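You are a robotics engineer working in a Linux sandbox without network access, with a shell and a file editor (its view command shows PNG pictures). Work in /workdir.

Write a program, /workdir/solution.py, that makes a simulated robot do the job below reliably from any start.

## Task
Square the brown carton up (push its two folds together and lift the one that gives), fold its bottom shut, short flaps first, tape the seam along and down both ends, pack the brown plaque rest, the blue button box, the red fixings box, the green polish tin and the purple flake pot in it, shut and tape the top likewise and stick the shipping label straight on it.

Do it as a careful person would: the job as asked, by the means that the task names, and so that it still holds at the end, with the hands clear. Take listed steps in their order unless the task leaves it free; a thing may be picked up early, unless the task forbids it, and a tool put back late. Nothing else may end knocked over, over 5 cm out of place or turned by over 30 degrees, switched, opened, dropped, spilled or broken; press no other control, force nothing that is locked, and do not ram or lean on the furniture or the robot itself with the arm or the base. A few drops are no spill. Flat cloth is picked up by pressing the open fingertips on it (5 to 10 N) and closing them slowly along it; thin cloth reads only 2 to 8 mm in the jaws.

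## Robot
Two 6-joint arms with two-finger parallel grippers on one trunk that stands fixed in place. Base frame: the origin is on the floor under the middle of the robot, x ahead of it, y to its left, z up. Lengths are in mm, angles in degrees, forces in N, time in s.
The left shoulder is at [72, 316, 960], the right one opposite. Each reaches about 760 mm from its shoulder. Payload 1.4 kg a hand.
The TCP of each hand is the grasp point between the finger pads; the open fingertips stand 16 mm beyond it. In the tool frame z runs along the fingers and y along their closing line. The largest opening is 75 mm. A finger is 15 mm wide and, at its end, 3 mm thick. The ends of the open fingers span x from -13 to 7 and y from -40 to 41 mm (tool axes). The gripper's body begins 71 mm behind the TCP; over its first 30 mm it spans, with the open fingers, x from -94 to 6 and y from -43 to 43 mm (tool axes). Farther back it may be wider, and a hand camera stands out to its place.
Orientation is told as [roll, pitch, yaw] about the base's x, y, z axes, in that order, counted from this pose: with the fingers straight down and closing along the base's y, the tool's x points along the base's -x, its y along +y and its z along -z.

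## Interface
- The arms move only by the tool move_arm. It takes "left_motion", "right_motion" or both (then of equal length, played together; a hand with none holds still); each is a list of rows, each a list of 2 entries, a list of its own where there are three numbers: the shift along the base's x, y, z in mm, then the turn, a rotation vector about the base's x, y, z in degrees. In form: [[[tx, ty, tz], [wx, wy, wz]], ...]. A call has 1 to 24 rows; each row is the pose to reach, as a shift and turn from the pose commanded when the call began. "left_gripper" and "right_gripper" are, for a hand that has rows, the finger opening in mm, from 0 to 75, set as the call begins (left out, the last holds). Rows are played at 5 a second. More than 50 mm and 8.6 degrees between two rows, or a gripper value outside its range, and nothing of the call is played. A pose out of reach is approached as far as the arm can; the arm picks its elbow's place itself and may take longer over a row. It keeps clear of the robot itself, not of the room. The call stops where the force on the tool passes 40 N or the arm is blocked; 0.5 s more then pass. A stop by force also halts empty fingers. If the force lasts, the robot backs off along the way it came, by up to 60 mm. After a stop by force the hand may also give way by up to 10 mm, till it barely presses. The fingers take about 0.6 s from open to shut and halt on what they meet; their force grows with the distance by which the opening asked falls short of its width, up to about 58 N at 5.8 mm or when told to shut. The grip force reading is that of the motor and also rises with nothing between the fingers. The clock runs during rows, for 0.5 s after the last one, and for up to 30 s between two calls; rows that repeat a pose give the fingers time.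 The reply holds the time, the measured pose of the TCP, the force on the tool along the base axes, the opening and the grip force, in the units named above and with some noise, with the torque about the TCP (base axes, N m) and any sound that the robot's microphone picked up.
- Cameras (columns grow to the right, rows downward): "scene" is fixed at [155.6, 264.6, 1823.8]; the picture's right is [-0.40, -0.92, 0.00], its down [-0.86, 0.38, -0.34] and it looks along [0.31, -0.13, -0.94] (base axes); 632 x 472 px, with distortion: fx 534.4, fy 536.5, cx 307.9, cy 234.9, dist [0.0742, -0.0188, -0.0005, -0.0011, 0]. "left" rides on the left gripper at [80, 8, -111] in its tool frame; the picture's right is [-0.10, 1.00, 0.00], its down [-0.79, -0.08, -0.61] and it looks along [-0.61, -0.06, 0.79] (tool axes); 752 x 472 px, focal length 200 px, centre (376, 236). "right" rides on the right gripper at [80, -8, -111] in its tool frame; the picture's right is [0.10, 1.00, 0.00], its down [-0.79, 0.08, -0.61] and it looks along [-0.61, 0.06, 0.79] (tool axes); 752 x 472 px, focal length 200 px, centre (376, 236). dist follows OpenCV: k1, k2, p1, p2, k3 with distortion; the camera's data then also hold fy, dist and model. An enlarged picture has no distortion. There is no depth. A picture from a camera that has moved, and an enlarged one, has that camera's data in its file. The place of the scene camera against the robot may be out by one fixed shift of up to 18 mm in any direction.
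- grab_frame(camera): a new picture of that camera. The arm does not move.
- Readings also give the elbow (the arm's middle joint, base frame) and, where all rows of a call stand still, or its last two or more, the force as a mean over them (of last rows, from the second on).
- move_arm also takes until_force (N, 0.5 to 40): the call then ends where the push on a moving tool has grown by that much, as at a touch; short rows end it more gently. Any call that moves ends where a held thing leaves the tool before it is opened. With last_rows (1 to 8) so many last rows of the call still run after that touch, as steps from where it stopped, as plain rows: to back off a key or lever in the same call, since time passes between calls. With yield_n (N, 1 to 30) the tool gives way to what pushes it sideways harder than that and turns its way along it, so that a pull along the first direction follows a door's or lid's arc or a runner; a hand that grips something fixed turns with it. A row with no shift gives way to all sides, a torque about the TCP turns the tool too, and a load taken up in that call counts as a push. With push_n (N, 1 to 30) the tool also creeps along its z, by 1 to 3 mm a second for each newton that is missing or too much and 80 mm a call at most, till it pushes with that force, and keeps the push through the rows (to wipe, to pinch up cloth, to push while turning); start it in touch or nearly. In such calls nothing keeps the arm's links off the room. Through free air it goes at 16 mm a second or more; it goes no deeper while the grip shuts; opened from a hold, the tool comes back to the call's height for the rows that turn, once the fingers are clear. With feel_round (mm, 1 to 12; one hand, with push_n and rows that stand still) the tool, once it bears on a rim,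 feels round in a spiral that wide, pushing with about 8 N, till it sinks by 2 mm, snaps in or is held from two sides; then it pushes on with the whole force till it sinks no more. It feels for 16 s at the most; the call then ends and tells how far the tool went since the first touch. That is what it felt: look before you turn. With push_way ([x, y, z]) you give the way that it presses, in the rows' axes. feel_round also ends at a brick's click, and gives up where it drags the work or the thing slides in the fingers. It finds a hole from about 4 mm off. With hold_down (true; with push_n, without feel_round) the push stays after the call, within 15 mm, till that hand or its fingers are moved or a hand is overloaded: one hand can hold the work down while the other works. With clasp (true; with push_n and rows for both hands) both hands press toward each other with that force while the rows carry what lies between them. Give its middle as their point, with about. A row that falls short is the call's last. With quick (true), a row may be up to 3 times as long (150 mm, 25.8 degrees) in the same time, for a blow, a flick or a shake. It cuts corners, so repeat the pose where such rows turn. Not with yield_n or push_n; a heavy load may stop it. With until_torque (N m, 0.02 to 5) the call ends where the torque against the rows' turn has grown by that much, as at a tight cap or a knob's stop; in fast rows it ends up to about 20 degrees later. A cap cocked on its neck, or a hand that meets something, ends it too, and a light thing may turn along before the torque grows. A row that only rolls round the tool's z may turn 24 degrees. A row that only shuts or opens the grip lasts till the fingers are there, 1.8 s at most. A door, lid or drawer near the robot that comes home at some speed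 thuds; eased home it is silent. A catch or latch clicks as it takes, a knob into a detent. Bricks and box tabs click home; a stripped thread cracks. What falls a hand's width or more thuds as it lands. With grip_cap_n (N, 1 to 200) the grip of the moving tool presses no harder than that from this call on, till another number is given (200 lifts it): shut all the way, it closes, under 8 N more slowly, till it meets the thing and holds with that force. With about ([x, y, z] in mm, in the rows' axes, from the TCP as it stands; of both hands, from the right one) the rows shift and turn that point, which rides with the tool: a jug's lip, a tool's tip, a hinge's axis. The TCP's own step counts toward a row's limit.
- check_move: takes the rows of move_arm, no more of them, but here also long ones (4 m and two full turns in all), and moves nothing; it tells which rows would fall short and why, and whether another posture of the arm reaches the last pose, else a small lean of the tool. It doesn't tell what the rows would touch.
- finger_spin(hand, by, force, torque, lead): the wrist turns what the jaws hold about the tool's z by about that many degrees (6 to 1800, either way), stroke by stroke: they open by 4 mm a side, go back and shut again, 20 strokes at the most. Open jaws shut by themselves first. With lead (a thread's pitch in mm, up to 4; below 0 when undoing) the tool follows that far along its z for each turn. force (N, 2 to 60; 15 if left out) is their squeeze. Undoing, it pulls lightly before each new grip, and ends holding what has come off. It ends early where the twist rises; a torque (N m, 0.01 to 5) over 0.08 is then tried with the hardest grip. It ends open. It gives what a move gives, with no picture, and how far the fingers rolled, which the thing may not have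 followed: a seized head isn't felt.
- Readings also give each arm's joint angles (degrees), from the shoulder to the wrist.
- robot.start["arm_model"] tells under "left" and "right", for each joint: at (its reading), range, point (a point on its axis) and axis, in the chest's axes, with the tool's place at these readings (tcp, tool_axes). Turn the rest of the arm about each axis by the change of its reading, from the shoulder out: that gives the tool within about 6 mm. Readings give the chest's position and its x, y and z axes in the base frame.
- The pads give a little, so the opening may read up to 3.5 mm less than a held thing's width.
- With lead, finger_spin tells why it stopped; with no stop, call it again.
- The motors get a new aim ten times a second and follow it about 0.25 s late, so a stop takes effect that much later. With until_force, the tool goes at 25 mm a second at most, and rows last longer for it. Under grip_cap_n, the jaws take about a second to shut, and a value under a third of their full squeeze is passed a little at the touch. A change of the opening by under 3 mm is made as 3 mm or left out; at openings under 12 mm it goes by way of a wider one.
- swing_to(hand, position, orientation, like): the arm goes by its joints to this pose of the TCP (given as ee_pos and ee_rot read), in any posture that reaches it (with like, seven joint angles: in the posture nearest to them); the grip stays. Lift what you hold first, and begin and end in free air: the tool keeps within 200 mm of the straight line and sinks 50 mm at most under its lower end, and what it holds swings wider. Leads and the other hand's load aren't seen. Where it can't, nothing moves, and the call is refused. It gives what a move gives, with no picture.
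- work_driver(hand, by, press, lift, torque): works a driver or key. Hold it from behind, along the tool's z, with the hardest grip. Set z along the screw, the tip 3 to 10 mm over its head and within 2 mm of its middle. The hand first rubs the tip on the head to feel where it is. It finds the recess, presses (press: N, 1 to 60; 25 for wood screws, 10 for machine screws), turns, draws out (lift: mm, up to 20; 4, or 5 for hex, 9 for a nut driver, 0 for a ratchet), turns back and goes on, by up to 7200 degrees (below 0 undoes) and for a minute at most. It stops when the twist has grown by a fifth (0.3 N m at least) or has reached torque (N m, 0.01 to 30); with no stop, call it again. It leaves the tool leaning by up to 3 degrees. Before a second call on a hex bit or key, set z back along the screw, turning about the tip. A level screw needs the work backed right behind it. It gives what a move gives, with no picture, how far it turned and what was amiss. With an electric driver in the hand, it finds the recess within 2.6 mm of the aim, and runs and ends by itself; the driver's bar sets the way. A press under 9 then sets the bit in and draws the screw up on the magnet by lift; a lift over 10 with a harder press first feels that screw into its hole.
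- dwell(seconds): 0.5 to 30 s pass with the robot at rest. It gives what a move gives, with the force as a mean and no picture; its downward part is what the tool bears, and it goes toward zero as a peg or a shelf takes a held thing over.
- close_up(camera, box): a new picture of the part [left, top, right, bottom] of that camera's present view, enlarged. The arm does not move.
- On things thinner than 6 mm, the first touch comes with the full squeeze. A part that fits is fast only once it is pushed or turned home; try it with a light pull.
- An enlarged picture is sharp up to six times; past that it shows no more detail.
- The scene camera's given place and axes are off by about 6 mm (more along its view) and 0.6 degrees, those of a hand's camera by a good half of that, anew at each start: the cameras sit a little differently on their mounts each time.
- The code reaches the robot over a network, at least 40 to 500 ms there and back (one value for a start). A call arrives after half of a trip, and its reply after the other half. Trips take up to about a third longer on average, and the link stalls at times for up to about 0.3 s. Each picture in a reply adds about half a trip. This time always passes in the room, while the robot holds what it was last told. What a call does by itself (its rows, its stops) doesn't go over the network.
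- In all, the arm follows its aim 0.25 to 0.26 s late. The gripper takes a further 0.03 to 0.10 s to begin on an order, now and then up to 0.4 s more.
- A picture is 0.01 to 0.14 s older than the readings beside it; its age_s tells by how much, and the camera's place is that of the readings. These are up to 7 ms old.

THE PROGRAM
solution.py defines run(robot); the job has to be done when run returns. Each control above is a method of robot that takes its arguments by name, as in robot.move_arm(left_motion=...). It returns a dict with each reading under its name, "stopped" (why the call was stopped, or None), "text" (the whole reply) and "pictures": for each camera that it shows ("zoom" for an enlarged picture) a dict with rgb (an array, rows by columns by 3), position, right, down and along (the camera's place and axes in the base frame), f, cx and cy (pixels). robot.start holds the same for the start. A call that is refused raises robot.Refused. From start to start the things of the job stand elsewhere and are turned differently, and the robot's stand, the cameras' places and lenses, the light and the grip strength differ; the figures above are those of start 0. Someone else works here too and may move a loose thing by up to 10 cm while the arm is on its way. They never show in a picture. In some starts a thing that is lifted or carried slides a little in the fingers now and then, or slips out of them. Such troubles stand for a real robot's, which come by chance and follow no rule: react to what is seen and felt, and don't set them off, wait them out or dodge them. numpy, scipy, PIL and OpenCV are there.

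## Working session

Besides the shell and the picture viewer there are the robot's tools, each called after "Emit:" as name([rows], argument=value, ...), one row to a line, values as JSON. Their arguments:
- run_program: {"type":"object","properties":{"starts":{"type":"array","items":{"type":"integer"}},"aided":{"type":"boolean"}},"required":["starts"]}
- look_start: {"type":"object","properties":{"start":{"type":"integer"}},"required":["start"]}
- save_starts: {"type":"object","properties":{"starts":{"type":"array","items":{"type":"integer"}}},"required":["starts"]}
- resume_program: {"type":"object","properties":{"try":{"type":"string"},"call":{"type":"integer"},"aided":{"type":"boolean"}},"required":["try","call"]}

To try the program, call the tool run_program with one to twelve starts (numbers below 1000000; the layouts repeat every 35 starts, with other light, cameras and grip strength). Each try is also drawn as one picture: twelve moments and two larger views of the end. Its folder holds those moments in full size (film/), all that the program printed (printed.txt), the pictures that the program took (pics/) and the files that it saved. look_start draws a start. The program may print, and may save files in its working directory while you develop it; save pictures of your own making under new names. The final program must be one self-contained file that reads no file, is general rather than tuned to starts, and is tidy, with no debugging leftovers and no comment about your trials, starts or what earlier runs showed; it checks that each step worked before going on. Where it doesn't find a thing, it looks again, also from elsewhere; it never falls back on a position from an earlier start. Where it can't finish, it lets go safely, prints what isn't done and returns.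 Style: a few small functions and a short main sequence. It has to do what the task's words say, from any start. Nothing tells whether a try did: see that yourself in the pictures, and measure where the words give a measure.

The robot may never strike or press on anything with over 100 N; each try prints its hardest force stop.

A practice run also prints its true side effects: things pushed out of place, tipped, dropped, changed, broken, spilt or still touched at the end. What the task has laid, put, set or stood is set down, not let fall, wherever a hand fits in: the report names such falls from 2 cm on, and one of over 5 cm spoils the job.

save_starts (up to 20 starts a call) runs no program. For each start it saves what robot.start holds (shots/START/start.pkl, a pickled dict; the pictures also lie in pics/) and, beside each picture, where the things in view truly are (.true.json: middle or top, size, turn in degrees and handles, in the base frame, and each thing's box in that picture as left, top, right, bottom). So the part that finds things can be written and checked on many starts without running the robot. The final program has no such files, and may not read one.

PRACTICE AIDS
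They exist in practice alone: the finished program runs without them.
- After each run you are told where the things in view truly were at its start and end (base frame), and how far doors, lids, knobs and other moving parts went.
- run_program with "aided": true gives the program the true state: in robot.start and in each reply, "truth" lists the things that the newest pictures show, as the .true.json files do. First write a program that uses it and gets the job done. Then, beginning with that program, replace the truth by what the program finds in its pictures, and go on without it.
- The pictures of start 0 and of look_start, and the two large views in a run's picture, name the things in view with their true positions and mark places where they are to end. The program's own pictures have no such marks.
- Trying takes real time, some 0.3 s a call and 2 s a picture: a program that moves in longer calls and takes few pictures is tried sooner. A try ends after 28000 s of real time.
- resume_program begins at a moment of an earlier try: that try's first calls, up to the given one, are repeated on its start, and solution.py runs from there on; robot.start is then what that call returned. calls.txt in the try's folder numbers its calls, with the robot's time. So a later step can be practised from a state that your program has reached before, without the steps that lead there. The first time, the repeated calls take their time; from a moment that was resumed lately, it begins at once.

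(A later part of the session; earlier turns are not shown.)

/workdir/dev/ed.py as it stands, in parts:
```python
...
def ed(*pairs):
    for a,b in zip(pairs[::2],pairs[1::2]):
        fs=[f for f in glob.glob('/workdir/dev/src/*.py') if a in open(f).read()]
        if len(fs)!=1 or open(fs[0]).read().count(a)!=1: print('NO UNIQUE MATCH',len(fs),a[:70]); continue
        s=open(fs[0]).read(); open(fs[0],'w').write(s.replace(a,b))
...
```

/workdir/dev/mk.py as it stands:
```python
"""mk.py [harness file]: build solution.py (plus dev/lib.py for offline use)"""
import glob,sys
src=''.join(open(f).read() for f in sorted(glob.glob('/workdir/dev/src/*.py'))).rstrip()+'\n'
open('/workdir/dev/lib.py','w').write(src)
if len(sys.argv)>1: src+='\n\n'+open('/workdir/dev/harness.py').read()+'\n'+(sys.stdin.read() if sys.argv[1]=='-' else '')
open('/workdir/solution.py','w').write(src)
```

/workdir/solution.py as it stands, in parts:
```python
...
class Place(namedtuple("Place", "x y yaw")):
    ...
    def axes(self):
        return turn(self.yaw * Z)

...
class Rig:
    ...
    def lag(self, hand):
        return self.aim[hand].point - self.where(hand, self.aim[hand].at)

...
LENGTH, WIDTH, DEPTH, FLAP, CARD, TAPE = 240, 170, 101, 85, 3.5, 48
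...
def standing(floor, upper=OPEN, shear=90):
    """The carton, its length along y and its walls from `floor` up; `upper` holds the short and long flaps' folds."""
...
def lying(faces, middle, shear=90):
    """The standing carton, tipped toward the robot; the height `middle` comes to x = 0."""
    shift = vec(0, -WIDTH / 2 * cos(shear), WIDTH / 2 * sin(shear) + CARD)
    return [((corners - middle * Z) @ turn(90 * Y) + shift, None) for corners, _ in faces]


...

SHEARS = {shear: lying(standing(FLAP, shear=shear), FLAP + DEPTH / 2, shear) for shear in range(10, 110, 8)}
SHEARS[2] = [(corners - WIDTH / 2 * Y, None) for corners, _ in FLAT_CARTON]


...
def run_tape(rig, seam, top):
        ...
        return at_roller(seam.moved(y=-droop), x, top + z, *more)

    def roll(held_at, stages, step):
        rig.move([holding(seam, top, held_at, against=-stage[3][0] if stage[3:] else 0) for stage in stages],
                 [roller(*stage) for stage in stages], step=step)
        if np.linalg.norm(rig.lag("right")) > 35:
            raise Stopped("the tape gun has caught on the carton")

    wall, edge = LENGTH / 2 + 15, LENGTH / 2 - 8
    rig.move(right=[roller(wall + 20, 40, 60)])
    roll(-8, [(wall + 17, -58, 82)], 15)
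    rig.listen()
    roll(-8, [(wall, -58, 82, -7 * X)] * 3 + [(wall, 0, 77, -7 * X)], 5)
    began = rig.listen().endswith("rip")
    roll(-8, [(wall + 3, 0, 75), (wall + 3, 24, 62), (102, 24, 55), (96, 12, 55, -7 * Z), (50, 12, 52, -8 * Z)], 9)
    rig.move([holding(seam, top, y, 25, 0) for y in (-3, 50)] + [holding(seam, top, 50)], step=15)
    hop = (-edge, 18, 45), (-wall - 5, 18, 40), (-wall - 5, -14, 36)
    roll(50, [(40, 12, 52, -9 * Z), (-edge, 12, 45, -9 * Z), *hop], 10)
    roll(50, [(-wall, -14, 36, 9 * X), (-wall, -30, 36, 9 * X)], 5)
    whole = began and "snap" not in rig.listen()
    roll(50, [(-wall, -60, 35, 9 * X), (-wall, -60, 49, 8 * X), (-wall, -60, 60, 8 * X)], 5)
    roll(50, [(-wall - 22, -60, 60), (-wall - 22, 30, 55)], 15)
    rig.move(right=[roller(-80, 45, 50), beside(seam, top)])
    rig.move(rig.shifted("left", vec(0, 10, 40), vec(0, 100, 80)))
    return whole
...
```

```bash
cd /workdir; for d in runs/0{79,86,87,91,94,99}_*; do awk '/prise:/{p=1} p&&/^SEE/{print $5, $(NF-1); p=0}' $d/log.txt | sed "s|^|$(basename $d) |"; done > /tmp/pr.txt; awk '{a[$2]=a[$2]" "$3; n[$2]++} END{for(k in a) print k, n[k], a[k]}' /tmp/pr.txt; cat dev/src/3_vision*
```

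```text
2 2  s0.97 s1.10
18 72  s0.80 s0.79 s0.83 s0.73 s0.96 s0.83 s0.65 s0.81 s0.75 s0.72 s0.57 s0.66 s0.79 s0.52 s0.83 s0.77 s0.63 s0.62 s0.77 s0.76 s0.70 s0.66 s0.80 s0.73 s0.76 s0.70 s0.73 s0.83 s0.68 s0.67 s0.70 s0.68 s0.91 s0.67 s0.56 s0.75 s0.86 s0.79 s0.85 s0.76 s0.71 s0.67 s0.75 s0.66 s0.68 s0.93 s0.63 s0.83 s0.61 s0.93 s0.76 s0.84 s0.73 s0.71 s0.69 s0.53 s0.72 s0.81 s0.54 s0.64 s0.64 s0.71 s0.66 s0.96 s0.87 s0.75 s0.75 s0.76 s0.71 s0.74 s0.73 s0.80
# ---------------------------------------------------------------- shapes: lists of (corners, colour)

def rectangle(length, width, z, x=0, y=0, colour=None):
    return vec(x, y, z) + vec((1, 1, 0), (-1, 1, 0), (-1, -1, 0), (1, -1, 0)) * (length / 2, width / 2, 0), colour


def disc(length, width, z, x=0, y=0, colour=None):
    return vec(*[(x + length / 2 * cos(a), y + width / 2 * sin(a), z) for a in range(0, 360, 15)]), colour


def line(*ends):
    return vec(*ends), None


def rim(faces, place):
    """Points along the outline of a shape's first face."""
    corners = place.outer(faces[0][0])
    return np.concatenate(np.linspace(corners, np.roll(corners, 1, 0), 200 // len(corners)))


LENGTH, WIDTH, DEPTH, FLAP, CARD, TAPE = 240, 170, 101, 85, 3.5, 48
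BOARD, FLAT_HEIGHT, GUN_HEIGHT, LABEL_HEIGHT = 15, 13.5, 44, 90
OPEN, SHUT = (0, 0), (90, 90)
WHITE, DARK, RED, ORANGE, LILAC = (238, 234, 230), (75, 72, 72), (215, 60, 45), (205, 120, 45), (150, 100, 185)

FLAT_CARTON = [rectangle(271, 410, 11), line((50, 35, 13), (135, 35, 13)), line((-50, 35, 13), (-135, 35, 13))]
TABLE_EDGE = [line(-550 * Y, 550 * Y)]
PACKING_BOARD, ORDER_BOARD = [rectangle(340, 280, BOARD, colour=DARK)], [rectangle(200, 320, BOARD)]
ROLL = 39, 10
GUN = [disc(108, 108, 68, *ROLL, ORANGE), disc(108, 108, 20, *ROLL), disc(74, 74, 71, *ROLL, RED),
       disc(24, 24, 69, 142, -47), rectangle(121, 21, 58, -92.5, -18, RED), rectangle(121, 21, 30, -92.5, -18)]


class Item(namedtuple("Item", "name outline length width height top side slots", defaults=((),))):
    """A thing to be packed, with the colours of its top and its sides and the widths of slots along its top."""

    @property
    def twist(self):
        return 90 * (self.outline is rectangle)

    def shape(self, floor=BOARD):
        faces = [(self.width, self.height, self.top), (self.width, 0, self.side)]
        faces += [(slot, self.height, None) for slot in self.slots]
        return [self.outline(self.length, width, floor + z, colour=colour) for width, z, colour in faces]


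class Cylinder(Item):
    """A round thing that lies on its side."""

    def shape(self, floor=BOARD):
        end, axis = disc(self.width, self.width, 0)[0] @ turn(90 * Y), floor + self.width / 2
        ends = [(end + (x, 0, axis), None) for x in (-self.length / 2, self.length / 2)]
        return [rectangle(self.length, self.width, axis, colour=self.top)] + ends


ITEMS = [Item("brown plaque rest", rectangle, 130, 42, 24, (125, 85, 60), (90, 55, 40), (11,)),
         Item("blue button box", rectangle, 100, 56, 28, (75, 98, 140), (45, 62, 95)),
         Item("red fixings box", rectangle, 62, 42, 30, (240, 108, 92), (165, 45, 35)),
         Item("green polish tin", disc, 52, 52, 22, (70, 170, 105), None),
         Item("purple flake pot", disc, 43, 43, 38, WHITE, (85, 60, 115))]
FALLEN = [ITEMS[-1]._replace(top=LILAC), Cylinder(ITEMS[-1].name, rectangle, 38, 43, 43, LILAC, None)]


def ways_to_lie(item, floor):
    return {lying: lying.shape(floor) for lying in ITEMS + FALLEN if lying.name == item.name}


def label_shape(height):
    return [rectangle(114, 76, height, colour=WHITE)]


def standing(floor, upper=OPEN, shear=90):
    """The carton, its length along y and its walls from `floor` up; `upper` holds the short and long flaps' folds."""
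    short, long = (WIDTH + CARD) / 2 * vec(sin(shear), -cos(shear), 0), (LENGTH + CARD) / 2 * Y
    ring = vec(short + long, long - short, -short - long, short - long) + (floor + DEPTH) * Z
    faces = []
    for a, b, fold, drop in zip(ring, np.roll(ring, -1, 0), upper * 2, (3, 0) * 2):
        flap, hinge = FLAP * (np.cross(Z, unit(b - a)) * sin(fold) + Z * cos(fold)), -drop * Z * (fold != 0)
        cut = CARD * unit(np.cross(flap, b - a))
        faces += [(vec(a, b, b + way, a + way) + start, None)
                  for start, way in ((0, -a[2] * Z), (hinge, flap), (hinge + flap - cut / 2, cut))]
    return faces


def taped(floor):
    return standing(floor, SHUT) + [rectangle(TAPE, LENGTH + 2 * CARD, floor + DEPTH + CARD)]


def lying(faces, middle, shear=90):
    """The standing carton, tipped toward the robot; the height `middle` comes to x = 0."""
    shift = vec(0, -WIDTH / 2 * cos(shear), WIDTH / 2 * sin(shear) + CARD)
    return [((corners - middle * Z) @ turn(90 * Y) + shift, None) for corners, _ in faces]


# ---------------------------------------------------------------- finding things

def overhead(views, height, middle=(480, 0), reach=(400, 720), size=2):
    """The median of all views, redrawn from straight above for things of this height."""
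    rows, columns = (np.arange(-r, r + size, size) for r in reach)
    grid = np.stack(np.broadcast_arrays(middle[0] - rows[:, None], middle[1] - columns, height), -1)
    layers, count = [], 0
    for view in views:
        pixels = view.pixels(grid)
        shown = view.shows(pixels)[..., None]
        layers.append(np.where(shown, sample(view.rgb, pixels), 255))
        count = count + shown
    rgb = np.take_along_axis(np.sort(layers, axis=0), count[None] // 2, axis=0)[0]
    return View("overhead", dict(rgb=rgb, position=(*middle, height + 1e5), right=-Y, down=-X, along=-Z,
                                 f=1e5 / size, cx=len(columns) / 2, cy=len(rows) / 2))


def hue(rgb):
    total = np.sum(rgb, -1, keepdims=True, dtype=np.float32) + 30
    return np.concatenate([np.float32(rgb) / total, .15 * np.log(total)], -1)


def unhidden(points, eye, faces):
    """Which points no face hides from the eye."""
    seen, rays = np.ones(len(points), bool), unit(eye - points)
    for corners, _ in faces:
        if len(corners) > 2:
            sides = unit(np.roll(corners, -1, 0) - corners)
            normal = unit(np.cross(sides[0], sides[1]))
            reach = (corners[0] - points) @ normal / (rays @ normal + 1e-9)
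            inset = np.cross(sides, (points + rays * reach[:, None])[:, None] - corners) @ normal
            seen &= (reach < 2) | (inset.min(1) < 2)
    return seen


def evidence(view, faces, place, grain):
    """What the view should show of a shape near this place: points, weights, tangents or None, map to read them in."""
    eye = place.local(view.eye)
    scale = view.focal[0] / np.linalg.norm(eye - faces[0][0].mean(0))
    blur = .6 * grain * scale
    sides = {tuple(np.round(a + b, 2)): (a, b - a)
             for corners, _ in faces for a, b in zip(corners, np.roll(corners, -1, 0))}.values()
    spacing = sum(np.linalg.norm(side) for _, side in sides) / (150 if grain > 4 else 500)
    points, tangents = np.swapaxes([(a + side * (i + .5) / n, unit(side)) for a, side in sides
                                    for n in [1 + int(np.linalg.norm(side) / spacing)] for i in range(n)], 0, 1)
    seen = unhidden(points, eye, faces)
    # Edges that coincide in the picture count once.
    spots = view.pixels(place.outer(points[seen])) / (scale * spacing)
    lengths = spacing / np.exp(-distances(spots, spots) ** 2).sum(1).clip(1)
    yield points[seen], lengths, tangents[seen], blurred(view.edges, blur) * max(1, blur / 1.5)
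    for corners, colour in faces:
        if colour:
            ring = np.r_[corners, (corners + np.roll(corners, 1, 0)) / 2] if len(corners) == 4 else corners[::2]
            points = np.concatenate([ring + share * (ring.mean(0) - ring) for share in (.15, .3, .6)])
            alike = np.exp(-((hue(view.rgb) - hue(colour)) ** 2).sum(2) / .09 ** 2)
            yield points[unhidden(points, eye, faces)], 1, None, blurred(alike, blur)


# `score` tells how well edges and colours match. `merit` ranks one shape against another: for shapes without
# colours it is the length of edges found less that of edges missed.
Fit = namedtuple("Fit", "place score merit")
TRACE, FAINT, CLEAR, UNMISTAKABLE = .15, .22, .38, .85


def search(views, faces, guess, reach, twist, grain):
    """The best of the places on a grid round the guess."""
    radius = max(np.hypot(*corners[:, :2].T).max() for corners, _ in faces)
    xs, ys, yaws = (np.linspace(-r, r, 1 + 2 * int(np.ceil(r / step)))
                    for r, step in ((reach, grain), (reach, grain), (twist, np.degrees(1.3 * grain / radius))))
    shifts = np.stack(np.meshgrid(xs, ys, 0), -1).reshape(-1, 1, 3) + guess.at()
    totals, support = np.zeros((2, len(yaws), len(shifts))), np.zeros(len(yaws))
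    counts = np.ones_like(totals)
    for view in views:
        for points, weights, tangents, chart in evidence(view, faces, guess, grain):
            for i, yaw in enumerate(yaws if len(points) else []):
                frame = turn((guess.yaw + yaw) * Z).T
                pixels = view.pixels(points @ frame + shifts)
                values, shown = sample(chart, pixels), view.shows(pixels) * np.float32(weights)
                if tangents is not None:
                    ahead = view.pixels((points + tangents) @ frame + guess.at())
                    u, v = unit(ahead - pixels[len(shifts) // 2] + 1e-6).T
                    values = values[..., 0] * (v * v - u * u) - values[..., 1] * 2 * u * v
                    support[i] += ((values.clip(0, 1) * shown).max(0) - shown.max(0) / 2).sum()
                totals[int(tangents is None), i] += (values * shown).sum(1)
                counts[int(tangents is None), i] += shown.sum(1)
    edges, colours = totals / counts.max((1, 2), keepdims=True)
    coloured = any(colour for _, colour in faces)
    scores = edges * np.sqrt(colours) if coloured else edges
    i, k = np.unravel_index(scores.argmax(), scores.shape)
    return Fit(Place(*shifts[k, 0, :2], guess.yaw + yaws[i]), scores[i, k], scores[i, k] if coloured else support[i])


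def fit(views, faces, guess, reach, twist):
    """Where the shape lies, within `reach` and `twist` of the guess."""
    radius = max(np.hypot(*corners[:, :2].T).max() for corners, _ in faces)
    for grain in (7, 2.3, .7):
        best = search(views, faces, guess, reach, twist, grain)
        guess, reach = best.place, grain * max(1.3, 280 / max(radius, 60))
        twist = min(twist, np.degrees(1.7 * grain / radius))
    return best


def best_fit(views, shapes, guess, reach, twist):
    fits = {state: fit(views, faces, guess, reach, twist) for state, faces in shapes.items()}
    return max(fits.items(), key=lambda pair: pair[1].merit)


def corners_of(shapes, place):
    return place.outer(np.concatenate([corners for faces in shapes.values() for corners, _ in faces]))


def glimpse(rig, shapes, guess, cameras, reach, twist, clutter=None):
    """Given a thing's possible shapes by state: the state that new pictures show best, and its fit."""
    region = np.concatenate([corners_of(shapes, guess) + .7 * reach * way for way in (X, -X, Y, -Y)])
    views = [rig.look(camera, region) for camera in cameras]
    if clutter is not None:
        for view in views:
            view.blank(clutter)
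    return best_fit(views, shapes, guess, reach, twist)


def locate(rig, name, shapes, guess, cameras=CAMERAS, reach=115, twist=15, clutter=None):
    """Looks for a thing near the guess, then more widely and from elsewhere. Gives its state and place."""
    for shift in (ZERO, vec(-30, 0, 50), vec(70, 0, 20)):
        if shift.any():
            rig.move(**{hand: rig.shifted(hand, shift) for hand in SIDE if hand in cameras}, rest=1)
            reach, twist = reach + 60, max(twist, min(2.5 * twist, 90))
        state, (place, score, _) = glimpse(rig, shapes, guess, cameras, reach, twist, clutter)
        if score > CLEAR:
            return state, place
    raise Failed(f"the {name} is not to be seen")


def home_in(rig, hand, opening, name, shape_at, viewpoint, place, **options):
    """Looks at a thing from the viewpoint that goes with its place, till two looks agree."""
    for _ in range(5):
        rig.move(**{hand: [viewpoint(place)]}, grip=opening, rest=2)
        guess, place = place, locate(rig, name, {"at rest": shape_at(place)}, place, [hand], **options)[1]
        if place.near(guess, 9, 6):
            return place
    raise Stopped(f"the looks at the {name} do not agree")


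def still_there(rig, hand, shape, place):
    """A last look, just before the fingers go round a thing."""
    found = glimpse(rig, {"at rest": shape}, place, [hand], 25, 4)[1]
    return found.score > TRACE and abs((found.place.at() - place.at()) @ rig.aim[hand].axes[:, 1]) < 12
```

```bash
cd /workdir; cat dev/src/5_pack* dev/src/9_main*; cat dev/ed.py
```

```text
# ---------------------------------------------------------------- packing

PAD, GRIP_HEIGHT = 8 * Z, 15
SPREAD = {angle: standing(UPRIGHT, (angle, 0)) for angle in (-35, -40)}
# Each thing's place in the carton, with the tilt and lean at which the hand fits in there.
BERTHS = {"brown plaque rest": (40, 30, 0, 12), "blue button box": (-24, 55, -7, 0),
          "red fixings box": (38, -76, 38, 8), "green polish tin": (-24, -80, 40, 0),
          "purple flake pot": (-24, -24, 12, 0)}


def spread_flaps(rig, bench):
    """Bends the short flaps outward to let a hand in."""
    def flap(hand, angle, up=0):
        point = (0, SIDE[hand] * (LENGTH / 2 - 4 + 55 * sin(angle)), UPRIGHT + DEPTH + 55 * cos(angle) + up)
        return bench.carton.aim(point, finger(hand, 10))

    for _ in range(3):
        with rig.backing_off():
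            rig.both(flap, [(-45, 80), (-45,)], grip=0)
            rig.both(flap, [(0,), (30,), (60,), (90,)], step=20, rest=10)
            rig.both(flap, [(30, 10), (30, 90)])
        if see_carton(rig, bench, {0: standing(UPRIGHT), **SPREAD}) < 0:
            return
    raise Failed("the short flaps do not stay spread")


def from_shoulder(place):
    """The place's distance and direction from the left arm's foot."""
    return np.hypot(place.x - 60, place.y - 300), np.degrees(np.arctan2(place.y - 300, place.x - 60))


def floor_under(bench, item, place):
    return BOARD * bench.order.covers(place, 200 + item.width, 320 + item.width)


def hemmed_in(bench, item, place):
    """Whether another thing is in the way of fingers that close on this one along the place's y."""
    others = np.concatenate([rim(other.shape(), seen) for other, seen in bench.items.items() if other != item])
    x, y, _ = place.local(others).T
    return ((abs(x + 5) < 20) & (abs(y) < item.width / 2 + 18)).any()


def grasp_for(rig, bench, item, place):
    """A grasp within reach and clear of the carton, tilted as nearly as may be as for packing: tilt and aim."""
    yaws = place.yaw + vec(0, 180) if item.outline is rectangle else from_shoulder(place)[1] + vec(0, -30, 30, -60, -90)
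    yaws = [yaw for yaw in yaws if not hemmed_in(bench, item, place._replace(yaw=yaw))] or yaws
    bulges = vec((-95, 45, -60), (-95, -45, -60), (100, 20, -130), (100, -10, -130)) - PAD
    height = floor_under(bench, item, place) + GRIP_HEIGHT
    for tilt in sorted(range(-6, 52, 3), key=lambda tilt: abs(tilt - BERTHS[item.name][2])):
        for lean in (0, 7, -7):
            for yaw in yaws:
                aim = Aim(place.at(z=height + abs(lean) / 3), pointing(yaw, tilt, lean), at=PAD)
                if rig.room("left", aim) > 1 and (aim.point + bulges @ aim.axes.T)[:, 1].min() > bench.carton.y + 185:
                    return tilt, aim


def draw_nearer(rig, item, place):
    """Hooks a fingertip over the far edge of the thing, near one end, and rakes it toward the arm."""
    def hook(back, up, force=ZERO):
        lean = np.interp(distance + beyond - back, (600, 700, 745), (28, 48, 66))
        return hitch.aim((beyond - back, 0, BOARD + item.height + up), pointing(90, 0, -lean), force)

    hitch = min((place.moved(end * .25 * item.length) for end in (1, -1)), key=from_shoulder)
    distance, direction = from_shoulder(hitch)
    hitch, way = hitch._replace(yaw=direction), np.interp(distance, (520, 700), (60, 130))
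    beyond = 11 + next(x for x in range(item.length) if not place.covers(hitch.moved(x), item.length, item.width))
    rig.move([hook(30, 120), hook(0, 20)], grip=0)
    rig.move([hook(0, -4, -Z), hook(10, -4, vec(-2, 0, -2)), hook(way, -6, vec(-2, 0, -2)), hook(way, 10)], step=8)
    rig.move([hook(way, 100)])
    return Place(*(place.at() - way * hitch.axes[:, 0])[:2], place.yaw)


def above_item(place):
    distance, direction = from_shoulder(place)
    return Aim(place.at(z=30), pointing(direction, np.interp(distance, (300, 720), (0, 50))), at=vec(20, 0, 200))


def take_item(rig, bench, item):
    """Grips the thing and gives the hand's tilt."""
    def shape_at(place):
        return item.shape(floor_under(bench, item, place))

    opening, carton = min(item.width + 24, 75), corners_of(SPREAD, bench.carton)
    for attempt in range(8):
        place = bench.items[item] = home_in(rig, "left", opening, item.name, shape_at, above_item, bench.items[item],
                                            twist=item.twist, clutter=carton)
        grasp = grasp_for(rig, bench, item, place)
        if not grasp:
            bench.items[item] = draw_nearer(rig, item, place)
            continue
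        tilt, aim = grasp
        rig.move([aim.shifted(190 * Z), aim.shifted(65 * Z)], rest=1)
        if attempt < 3 and not still_there(rig, "left", shape_at(place), place):
            rig.move([aim.shifted(190 * Z)])
            continue
        rig.move([aim], step=9, rest=1)
        if rig.take("left", Load(aim, item.width), 15):
            return tilt
        rig.grip("left", 75)
        rig.move(rig.shifted("left", 190 * Z))
    raise Failed(f"the {item.name} cannot be gripped")


def put_item(rig, carton, item, taken_at):
    """Lowers the thing to its berth. Taken at another tilt, it lands on one end and swivels flat in the fingers."""
    def inside(up, slant=0, share=1):
        shift = item.length / 2 * vec(0, np.sign(slant) * (cos(slant) - 1), sin(abs(slant)))
        return carton.aim(vec(share * x, y, 2 * CARD + GRIP_HEIGHT + up) + shift, pointing(-90, tilt, lean), at=PAD)

    x, y, tilt, lean = BERTHS[item.name]
    rig.move(rig.shifted("left", 30 * Z, 210 * Z))
    rig.swing(left=inside(215, taken_at - tilt, .5))
    rig.move([inside(110, 0, .5), inside(25, taken_at - tilt)], step=30)
    rig.move([inside(0, share * (taken_at - tilt)) for share in (1, .5, 0)], step=8, rest=1)
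    rig.grip("left", item.width + 9)
    rig.move([inside(45), inside(110, 0, .5), inside(225, 0, .5)], step=30)


def shows_inside(rig, bench, item):
    """Whether the thing is seen in the carton, below where the hand let it go."""
    shapes, tilt = ways_to_lie(item, 2 * CARD), BERTHS[item.name][2]
    with suppress(Failed):
        rig.move(rig.shifted("left", 150 * sin(tilt) * Y), rest=1)
        bench.items[item] = locate(rig, item.name, shapes, bench.items[item], ["left"], 60, 90)[1]
        return bench.carton.covers(bench.items[item], WIDTH, LENGTH)
    return False


def find_dropped(rig, bench, item):
    """Looks from higher up for a thing that has not got into the carton, and gives it as it now lies."""
    shapes, place = ways_to_lie(item, BOARD / 2), bench.items.pop(item)
    with suppress(Failed):
        rig.move([above_item(place)._replace(at=vec(-40, 0, 350))], grip=0, rest=2)
        item, place = locate(rig, item.name, shapes, place, ["left"], 200, 90, corners_of(SPREAD, bench.carton))
    bench.items[item] = place
    return item


def pack_item(rig, bench, item):
    tilt = 0
    for _ in range(5):
        with rig.backing_off():
            if not rig.holds("left"):
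                tilt = take_item(rig, bench, item)
            try:
                put_item(rig, bench.carton, item, tilt)
            finally:
                bench.items[item] = Place(*rig.where("left")[:2], bench.items[item].yaw)
        packed = not rig.holds("left") and shows_inside(rig, bench, item)
        see_carton(rig, bench, SPREAD)
        if packed:
            return
        if not rig.holds("left"):
            item = find_dropped(rig, bench, item)
    raise Failed(f"the {item.name} cannot be packed")


def pack(rig, bench):
    bring(rig, bench, UPRIGHT, standing(UPRIGHT), bench.packing)
    spread_flaps(rig, bench)
    for item in sorted(ITEMS, key=lambda item: from_shoulder(bench.items[item])):
        pack_item(rig, bench, item)


# ---------------------------------------------------------------- the label

TOP = UPRIGHT + DEPTH + 4


def take_label(rig, bench):
    """Pinches the label's free end, rising as that tilts in the fingers, and peels it off the feeder."""
    def at_end(place, x=-70, z=110):
        return place.aim((x, 0, LABEL_HEIGHT + z), pointing(-90, 0, 57))

    shape, place = label_shape(LABEL_HEIGHT), bench.label
    rig.swing(right=at_end(place))
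    for height in (4, 0, 8):
        place = home_in(rig, "right", 36, "label", lambda _: shape, at_end, place)
        with rig.backing_off():
            rig.move(right=[at_end(place, -90, 50), at_end(place, -78, height)], rest=1)
            rig.move(right=[at_end(place, -42, height)], step=10, rest=1)
            rig.move(right=[at_end(place, -40, height + 5)], grip=12, rest=2)
            rig.move(right=[at_end(place, -39, 11)], grip=0, rest=4)
            rig.move(right=[at_end(place, x, z) for x, z in ((-38, 35), (-30, 60), (-40, 100))], step=6)
        rig.move(right=[at_end(place, -60, 140)], step=10, grip=0, rest=1)
        if glimpse(rig, {"on the feeder": shape}, place, ["right"], 115, 15)[1].score < UNMISTAKABLE:
            return
    raise Failed("the label cannot be taken off its feeder")


def stick_label(rig, goal):
    """Lays the hanging label down from its far end, holds it while the fingers leave, and dabs it on."""
    def hang(x, z):
        return goal.aim((x, 0, TOP + z), pointing(-90, 0, 65))

    def dab(x, z=2, force=6, y=0):
        return goal.aim((x, y, TOP + z), finger("left", 50), -force * Z)

    rig.move([dab(40, 60, 0, 110)], rig.shifted("right", 30 * Z) + [hang(-35, 150), hang(-35, 90)], rest=1)
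    rig.move(right=[hang(-33, 65), hang(-33, 45), hang(-37, 25), hang(-41, 10)], step=6)
    rig.move([dab(20, 30, 0), dab(20)], step=15, rest=2)
    rig.move(right=[hang(-41, 14)], grip=12, rest=3)
    rig.move(right=[hang(-75, 20)], step=6)
    rig.move(right=[hang(-120, 60)])
    for last, x in ((20, -5), (-5, -28), (-28, -48), (-48, 45)):
        rig.move([dab(last, 22, 0), dab(x, 22, 0), dab(x)], step=15, rest=1)
    rig.move([dab(45, 25, 0), dab(40, 60, 0, 110)])


def label(rig, bench):
    take_label(rig, bench)
    bench.carton = locate(rig, "carton", {"taped": taped(UPRIGHT)}, bench.carton, ["scene", "left"])[1]
    goal = bench.carton.moved(38, 0, 90)
    with rig.backing_off():
        stick_label(rig, goal)
    stand_back(rig, bench.spot.y)
    if not locate(rig, "label", {"stuck on": label_shape(TOP)}, goal, reach=30)[1].near(goal, 25, 8):
        raise Failed("the label does not lie straight on the carton")


# ---------------------------------------------------------------- the job

STEPS = [("square the carton up", square_up),
         ("stand it bottom up", stand_bottom_up),
         ("shut and tape its bottom", shut_bottom),
         ("stand it upright", stand_upright),
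         ("pack it", pack),
         ("shut and tape its top", shut_top),
         ("label it", label)]


def let_go(rig):
    """Leaves the work: what is held is set down, and the hands go clear."""
    with suppress(Failed):
        rig.draw_back()
    for hand in SIDE:
        with suppress(Failed):
            rig.put_back(hand)
    with suppress(Failed):
        stand_back(rig)


def run(robot):
    rig, to_do = Rig(robot), list(STEPS)
    try:
        bench = take_stock(rig)
        while to_do:
            to_do[0][1](rig, bench)
            del to_do[0]
        print("The carton is packed, taped and labelled.")
    except Failed as failure:
        print(f"Giving up: {failure}. Not done: {', '.join(name for name, _ in to_do)}.")
        let_go(rig)
import glob,sys
def ed(*pairs):
    for a,b in zip(pairs[::2],pairs[1::2]):
        fs=[f for f in glob.glob('/workdir/dev/src/*.py') if a in open(f).read()]
        if len(fs)!=1 or open(fs[0]).read().count(a)!=1: print('NO UNIQUE MATCH',len(fs),a[:70]); continue
        s=open(fs[0]).read(); open(fs[0],'w').write(s.replace(a,b))
def cut(f,a,b,new):
    f=glob.glob('/workdir/dev/src/'+f+'*')[0]; s=open(f).read(); i=s.index(a); j=s.index(b,i) if b else len(s); open(f,'w').write(s[:i]+new+s[j:])
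```

```bash
cd /workdir/dev; python - <<'E'
from ed import *
ed('''SHEARS = {shear: lying(standing(FLAP, shear=shear), FLAP + DEPTH / 2, shear) for shear in range(10, 110, 8)}
''','''SHEARS = {shear: lying(standing(FLAP, shear=shear), FLAP + DEPTH / 2, shear)
          for shear in (10, *range(18, 30, 3), *range(34, 110, 8))}
''',
'''    wall, edge = LENGTH / 2 + 15, LENGTH / 2 - 8
''','''    wall = LENGTH / 2 + 15
''',
'''    hop = (-edge, 18, 45),''','''    # The roller trails its aim, and the strip snaps at the corner unless it is pressed on almost to the edge.
    edge = LENGTH / 2 - 16 + np.clip(-rig.lag("right") @ seam.axes[:, 0], 8, 20)
    hop = (-edge, 18, 45),''')
E
python mk.py; cd ..; diff solution.py dev/solution_100.py; python -c "import solution; print(sorted(solution.SHEARS))"
```

```text
981,982c981
< SHEARS = {shear: lying(standing(FLAP, shear=shear), FLAP + DEPTH / 2, shear)
<           for shear in (10, *range(18, 30, 3), *range(34, 110, 8))}
---
> SHEARS = {shear: lying(standing(FLAP, shear=shear), FLAP + DEPTH / 2, shear) for shear in range(10, 110, 8)}
1233c1232
<     wall = LENGTH / 2 + 15
---
>     wall, edge = LENGTH / 2 + 15, LENGTH / 2 - 8
1241,1242d1239
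<     # The roller trails its aim, and the strip snaps at the corner unless it is pressed on almost to the edge.
<     edge = LENGTH / 2 - 16 + np.clip(-rig.lag("right") @ seam.axes[:, 0], 8, 20)
[2, 10, 18, 21, 24, 27, 34, 42, 50, 58, 66, 74, 82, 90, 98, 106]
```

Emit:
run_program(starts=[180,181,182,183,184,185,186,187,188,189,190,209])

```text
start 180: the program ran to its end; ended at 806 s after 377 calls; force stops 0; side effects: none; picture: runs/102_start180/film.png
truly, at the start (base frame, mm): brown carton middle [356.0, 77.0, 742.0], turned -113.0 degrees; brown plaque rest middle [603.0, 349.0, 767.0], turned -101.0 degrees; brown carton inside top [315.0, 95.0, 828.0], turned -113.0 degrees; blue button box middle [376.0, 439.0, 769.0], turned -101.0 degrees; red fixings box middle [443.0, 339.0, 770.0], turned -101.0 degrees; green polish tin middle [537.0, 402.0, 766.0], turned -101.0 degrees; purple flake pot middle [466.0, 442.0, 774.0], turned -101.0 degrees; shipping label middle [301.0, -495.0, 830.0], turned -92.0 degrees; brown carton back wall middle [291.0, -79.0, 752.0], turned to 178.0 degrees (shut 90.0, open 0.0); brown carton back bottom flap middle [204.0, -43.0, 752.0], turned to 0.0 degrees (shut 90.0, open 0.0); brown carton back top flap middle [377.0, -115.0, 752.0], turned to 0.0 degrees (shut 90.0, open 0.0); brown carton front bottom flap middle [269.0, 114.0, 742.0], turned to 0.0 degrees (shut 90.0, open 0.0); brown carton left wall middle [370.0, 110.0, 749.0], turned to 2.0 degrees (shut 90.0, open 0.0); brown carton left bottom flap middle [287.0, 145.0, 749.0], turned to 0.0 degrees (shut 90.0, open 0.0); brown carton front top flap middle [443.0, 41.0, 742.0], turned to 0.0 degrees (shut 90.0, open 0.0);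 brown carton left top flap middle [453.0, 75.0, 749.0], turned to 0.0 degrees (shut 90.0, open 0.0)
truly, at the end (base frame, mm): brown carton middle [466.0, -133.0, 792.0], turned -169.0 degrees; brown plaque rest middle [487.0, -79.0, 759.0], turned -169.0 degrees; brown carton inside top [450.0, -47.0, 748.0], turned -169.0 degrees; shipping label middle [451.0, -80.0, 845.0], turned -78.0 degrees; red tape gun middle [349.0, -341.0, 784.0], turned -4.0 degrees; brown carton right top flap middle [372.0, -62.0, 839.0], turned to 90.0 degrees (shut 90.0, open 0.0); brown carton front top flap middle [458.0, -90.0, 843.0], turned to 90.2 degrees (shut 90.0, open 0.0); label feeder middle [327.0, -495.0, 792.0], turned -92.0 degrees; brown carton right wall middle [330.0, -70.0, 792.0], turned to 89.8 degrees (shut 90.0, open 0.0); packing board middle [348.0, -424.0, 747.0], turned -92.0 degrees; brown carton back top flap middle [441.0, -4.0, 843.0], turned to 90.2 degrees (shut 90.0, open 0.0); order board middle [477.0, 383.0, 747.0], turned -101.0 degrees; brown carton back wall middle [433.0, 38.0, 792.0], turned to 90.2 degrees (shut 90.0, open 0.0); brown carton left top flap middle [527.0, -33.0, 839.0], turned to 90.0 degrees (shut 90.0, open 0.0); brown carton front bottom flap middle [458.0, -90.0, 742.0], turned to 90.0 degrees (shut 90.0, open 0.0)
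truly, parts that move: brown carton back wall turns from 90 (shut) to 0 (open) degrees: 178 at the start, 45 to 178 on the way, 90.2 at the end; brown carton back bottom flap turns from 90 (shut) to 0 (open) degrees: 0 at the start, 0 to 90.3 on the way, 90 at the end; brown carton back top flap turns from 90 (shut) to 0 (open) degrees: 0 at the start, -0.2 to 90.3 on the way, 90.2 at the end; brown carton front bottom flap turns from 90 (shut) to 0 (open) degrees: 0 at the start, 0 to 90.3 on the way, 90 at the end; brown carton left wall turns from 90 (shut) to 0 (open) degrees: 2 at the start, 2 to 119.1 on the way, 89.8 at the end; brown carton left bottom flap turns from 90 (shut) to 0 (open) degrees: 0 at the start, 0 to 144 on the way, 89.7 at the end; brown carton front top flap turns from 90 (shut) to 0 (open) degrees: 0 at the start, -4.5 to 90.3 on the way, 90.2 at the end; brown carton left top flap turns from 90 (shut) to 0 (open) degrees: 0 at the start, -71.8 to 137.2 on the way, 90 at the end
The carton is packed, taped and labelled.

start 181: the program ran to its end; ended at 895 s after 431 calls; force stops 0; side effects: none; picture: runs/102_start181/film.png
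truly, at the start (base frame, mm): brown carton middle [512.0, 27.0, 742.0], turned -89.0 degrees; brown plaque rest middle [487.0, 492.0, 767.0], turned 43.0 degrees; brown carton inside top [467.0, 26.0, 828.0], turned -89.0 degrees; blue button box middle [619.0, 287.0, 769.0], turned 43.0 degrees; red fixings box middle [622.0, 407.0, 770.0], turned 43.0 degrees; green polish tin middle [509.0, 410.0, 766.0], turned 43.0 degrees; purple flake pot middle [544.0, 337.0, 774.0], turned 43.0 degrees; shipping label middle [493.0, -530.0, 830.0], turned -92.0 degrees; brown carton back bottom flap middle [421.0, -144.0, 752.0], turned to 0.0 degrees (shut 90.0, open 0.0); brown carton front bottom flap middle [418.0, 25.0, 742.0], turned to 0.0 degrees (shut 90.0, open 0.0); brown carton left bottom flap middle [421.0, 61.0, 749.0], turned to 0.0 degrees (shut 90.0, open 0.0); brown carton right bottom flap middle [426.0, -179.0, 745.0], turned to -0.0 degrees (shut 90.0, open 0.0); brown carton back wall middle [515.0, -143.0, 752.0], turned to 178.0 degrees (shut 90.0, open 0.0); brown carton left wall middle [511.0, 62.0, 749.0], turned to 2.0 degrees (shut 90.0, open 0.0); brown carton back top flap middle [609.0, -141.0, 752.0], turned to 0.0 degrees (shut 90.0, open 0.0); brown carton front top flap middle [606.0, 29.0, 742.0], turned to 0.0 degrees (shut 90.0, open 0.0)
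truly, at the end (base frame, mm): brown carton middle [473.0, -114.0, 792.0], turned -162.0 degrees; brown carton inside top [447.0, -31.0, 748.0], turned -162.0 degrees; blue button box middle [493.0, 13.0, 761.0], turned -164.0 degrees; shipping label middle [456.0, -69.0, 845.0], turned -72.0 degrees; brown carton right top flap middle [372.0, -55.0, 839.0], turned to 90.0 degrees (shut 90.0, open 0.0); brown carton front top flap middle [460.0, -72.0, 843.0], turned to 90.2 degrees (shut 90.0, open 0.0); brown carton back top flap middle [433.0, 11.0, 843.0], turned to 90.2 degrees (shut 90.0, open 0.0); brown carton right wall middle [331.0, -68.0, 792.0], turned to 89.8 degrees (shut 90.0, open 0.0); brown carton back wall middle [420.0, 52.0, 792.0], turned to 90.2 degrees (shut 90.0, open 0.0); red tape gun middle [542.0, -376.0, 784.0], turned -5.0 degrees; brown carton left top flap middle [522.0, -7.0, 839.0], turned to 90.0 degrees (shut 90.0, open 0.0)
truly, parts that move: brown carton back bottom flap turns from 90 (shut) to 0 (open) degrees: 0 at the start, 0 to 90.3 on the way, 90 at the end; brown carton front bottom flap turns from 90 (shut) to 0 (open) degrees: 0 at the start, 0 to 90.3 on the way, 90 at the end; brown carton left bottom flap turns from 90 (shut) to 0 (open) degrees: 0 at the start, 0 to 144.7 on the way, 89.7 at the end; brown carton right bottom flap turns from 90 (shut) to 0 (open) degrees: -0 at the start, -0 to 145.4 on the way, 89.7 at the end; brown carton back wall turns from 90 (shut) to 0 (open) degrees: 178 at the start, 45 to 178 on the way, 90.2 at the end; brown carton left wall turns from 90 (shut) to 0 (open) degrees: 2 at the start, 2 to 115.9 on the way, 89.8 at the end; brown carton back top flap turns from 90 (shut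) to 0 (open) degrees: 0 at the start, -0.5 to 90.3 on the way, 90.2 at the end; brown carton front top flap turns from 90 (shut) to 0 (open) degrees: 0 at the start, -5.2 to 90.3 on the way, 90.2 at the end
Backing off: stopped in row 7 (right hand): the held thing left the tool; the commanded pose is now the measured one
The carton is packed, taped and labelled.

start 182: the program ran to its end; ended at 895 s after 383 calls; force stops 0; side effects: none; picture: runs/102_start182/film.png
truly, at the start (base frame, mm): brown carton middle [417.0, 97.0, 742.0], turned -86.0 degrees; brown plaque rest middle [417.0, 362.0, 767.0], turned 134.0 degrees; brown carton inside top [372.0, 93.0, 828.0], turned -86.0 degrees; blue button box middle [620.0, 497.0, 769.0], turned 134.0 degrees; red fixings box middle [500.0, 499.0, 770.0], turned 134.0 degrees; green polish tin middle [498.0, 385.0, 766.0], turned 134.0 degrees; purple flake pot middle [571.0, 421.0, 774.0], turned 134.0 degrees; shipping label middle [414.0, -420.0, 830.0], turned -84.0 degrees; label feeder middle [440.0, -417.0, 792.0], turned -84.0 degrees; packing board middle [451.0, -343.0, 747.0], turned -84.0 degrees; red tape gun middle [440.0, -259.0, 784.0], turned 6.0 degrees; brown carton right bottom flap middle [343.0, -114.0, 745.0], turned to -0.0 degrees (shut 90.0, open 0.0); brown carton back bottom flap middle [336.0, -80.0, 752.0], turned to 0.0 degrees (shut 90.0, open 0.0); brown carton right wall middle [432.0, -108.0, 745.0], turned to 2.0 degrees (shut 90.0, open 0.0); brown carton back wall middle [430.0, -72.0, 752.0], turned to 178.0 degrees (shut 90.0, open 0.0); order board middle [517.0, 445.0, 747.0], turned 134.0 degrees
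truly, at the end (base frame, mm): brown carton middle [458.0, -128.0, 792.0], turned -168.0 degrees; brown carton inside top [439.0, -44.0, 748.0], turned -168.0 degrees; shipping label middle [446.0, -83.0, 845.0], turned -77.0 degrees; brown carton right top flap middle [363.0, -61.0, 839.0], turned to 90.0 degrees (shut 90.0, open 0.0); brown carton front top flap middle [449.0, -86.0, 843.0], turned to 90.3 degrees (shut 90.0, open 0.0); brown carton right wall middle [320.0, -70.0, 792.0], turned to 89.9 degrees (shut 90.0, open 0.0); red tape gun middle [442.0, -262.0, 784.0], turned 5.0 degrees; brown carton back top flap middle [430.0, -1.0, 843.0], turned to 90.2 degrees (shut 90.0, open 0.0); label feeder middle [440.0, -417.0, 792.0], turned -84.0 degrees; brown carton left top flap middle [516.0, -27.0, 839.0], turned to 90.0 degrees (shut 90.0, open 0.0); packing board middle [451.0, -343.0, 747.0], turned -84.0 degrees; brown carton front bottom flap middle [449.0, -86.0, 742.0], turned to 90.0 degrees (shut 90.0, open 0.0); order board middle [517.0, 445.0, 747.0], turned 134.0 degrees; brown carton back wall middle [421.0, 41.0, 792.0], turned to 90.1 degrees (shut 90.0, open 0.0)
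truly, parts that move: brown carton right bottom flap turns from 90 (shut) to 0 (open) degrees: -0 at the start, -0 to 142.4 on the way, 89.7 at the end; brown carton back bottom flap turns from 90 (shut) to 0 (open) degrees: 0 at the start, 0 to 90.3 on the way, 90 at the end; brown carton right wall turns from 90 (shut) to 0 (open) degrees: 2 at the start, 2 to 135 on the way, 89.9 at the end; brown carton back wall turns from 90 (shut) to 0 (open) degrees: 178 at the start, 45 to 178 on the way, 90.1 at the end; brown carton left top flap turns from 90 (shut) to 0 (open) degrees: 0 at the start, -78.8 to 137.2 on the way, 90 at the end; brown carton left wall turns from 90 (shut) to 0 (open) degrees: 2 at the start, 2 to 135 on the way, 89.9 at the end; brown carton left bottom flap turns from 90 (shut) to 0 (open) degrees: 0 at the start, 0 to 145.7 on the way, 89.7 at the end; brown carton front top flap turns from 90 (shut) to 0 (open) degrees: 0 at the start, -8.5 to 90.3 on the way, 90.3 at the end
The carton is packed, taped and labelled.

start 183: the program ran to its end; ended at 794 s after 383 calls; force stops 0; side effects: none; picture: runs/102_start183/film.png
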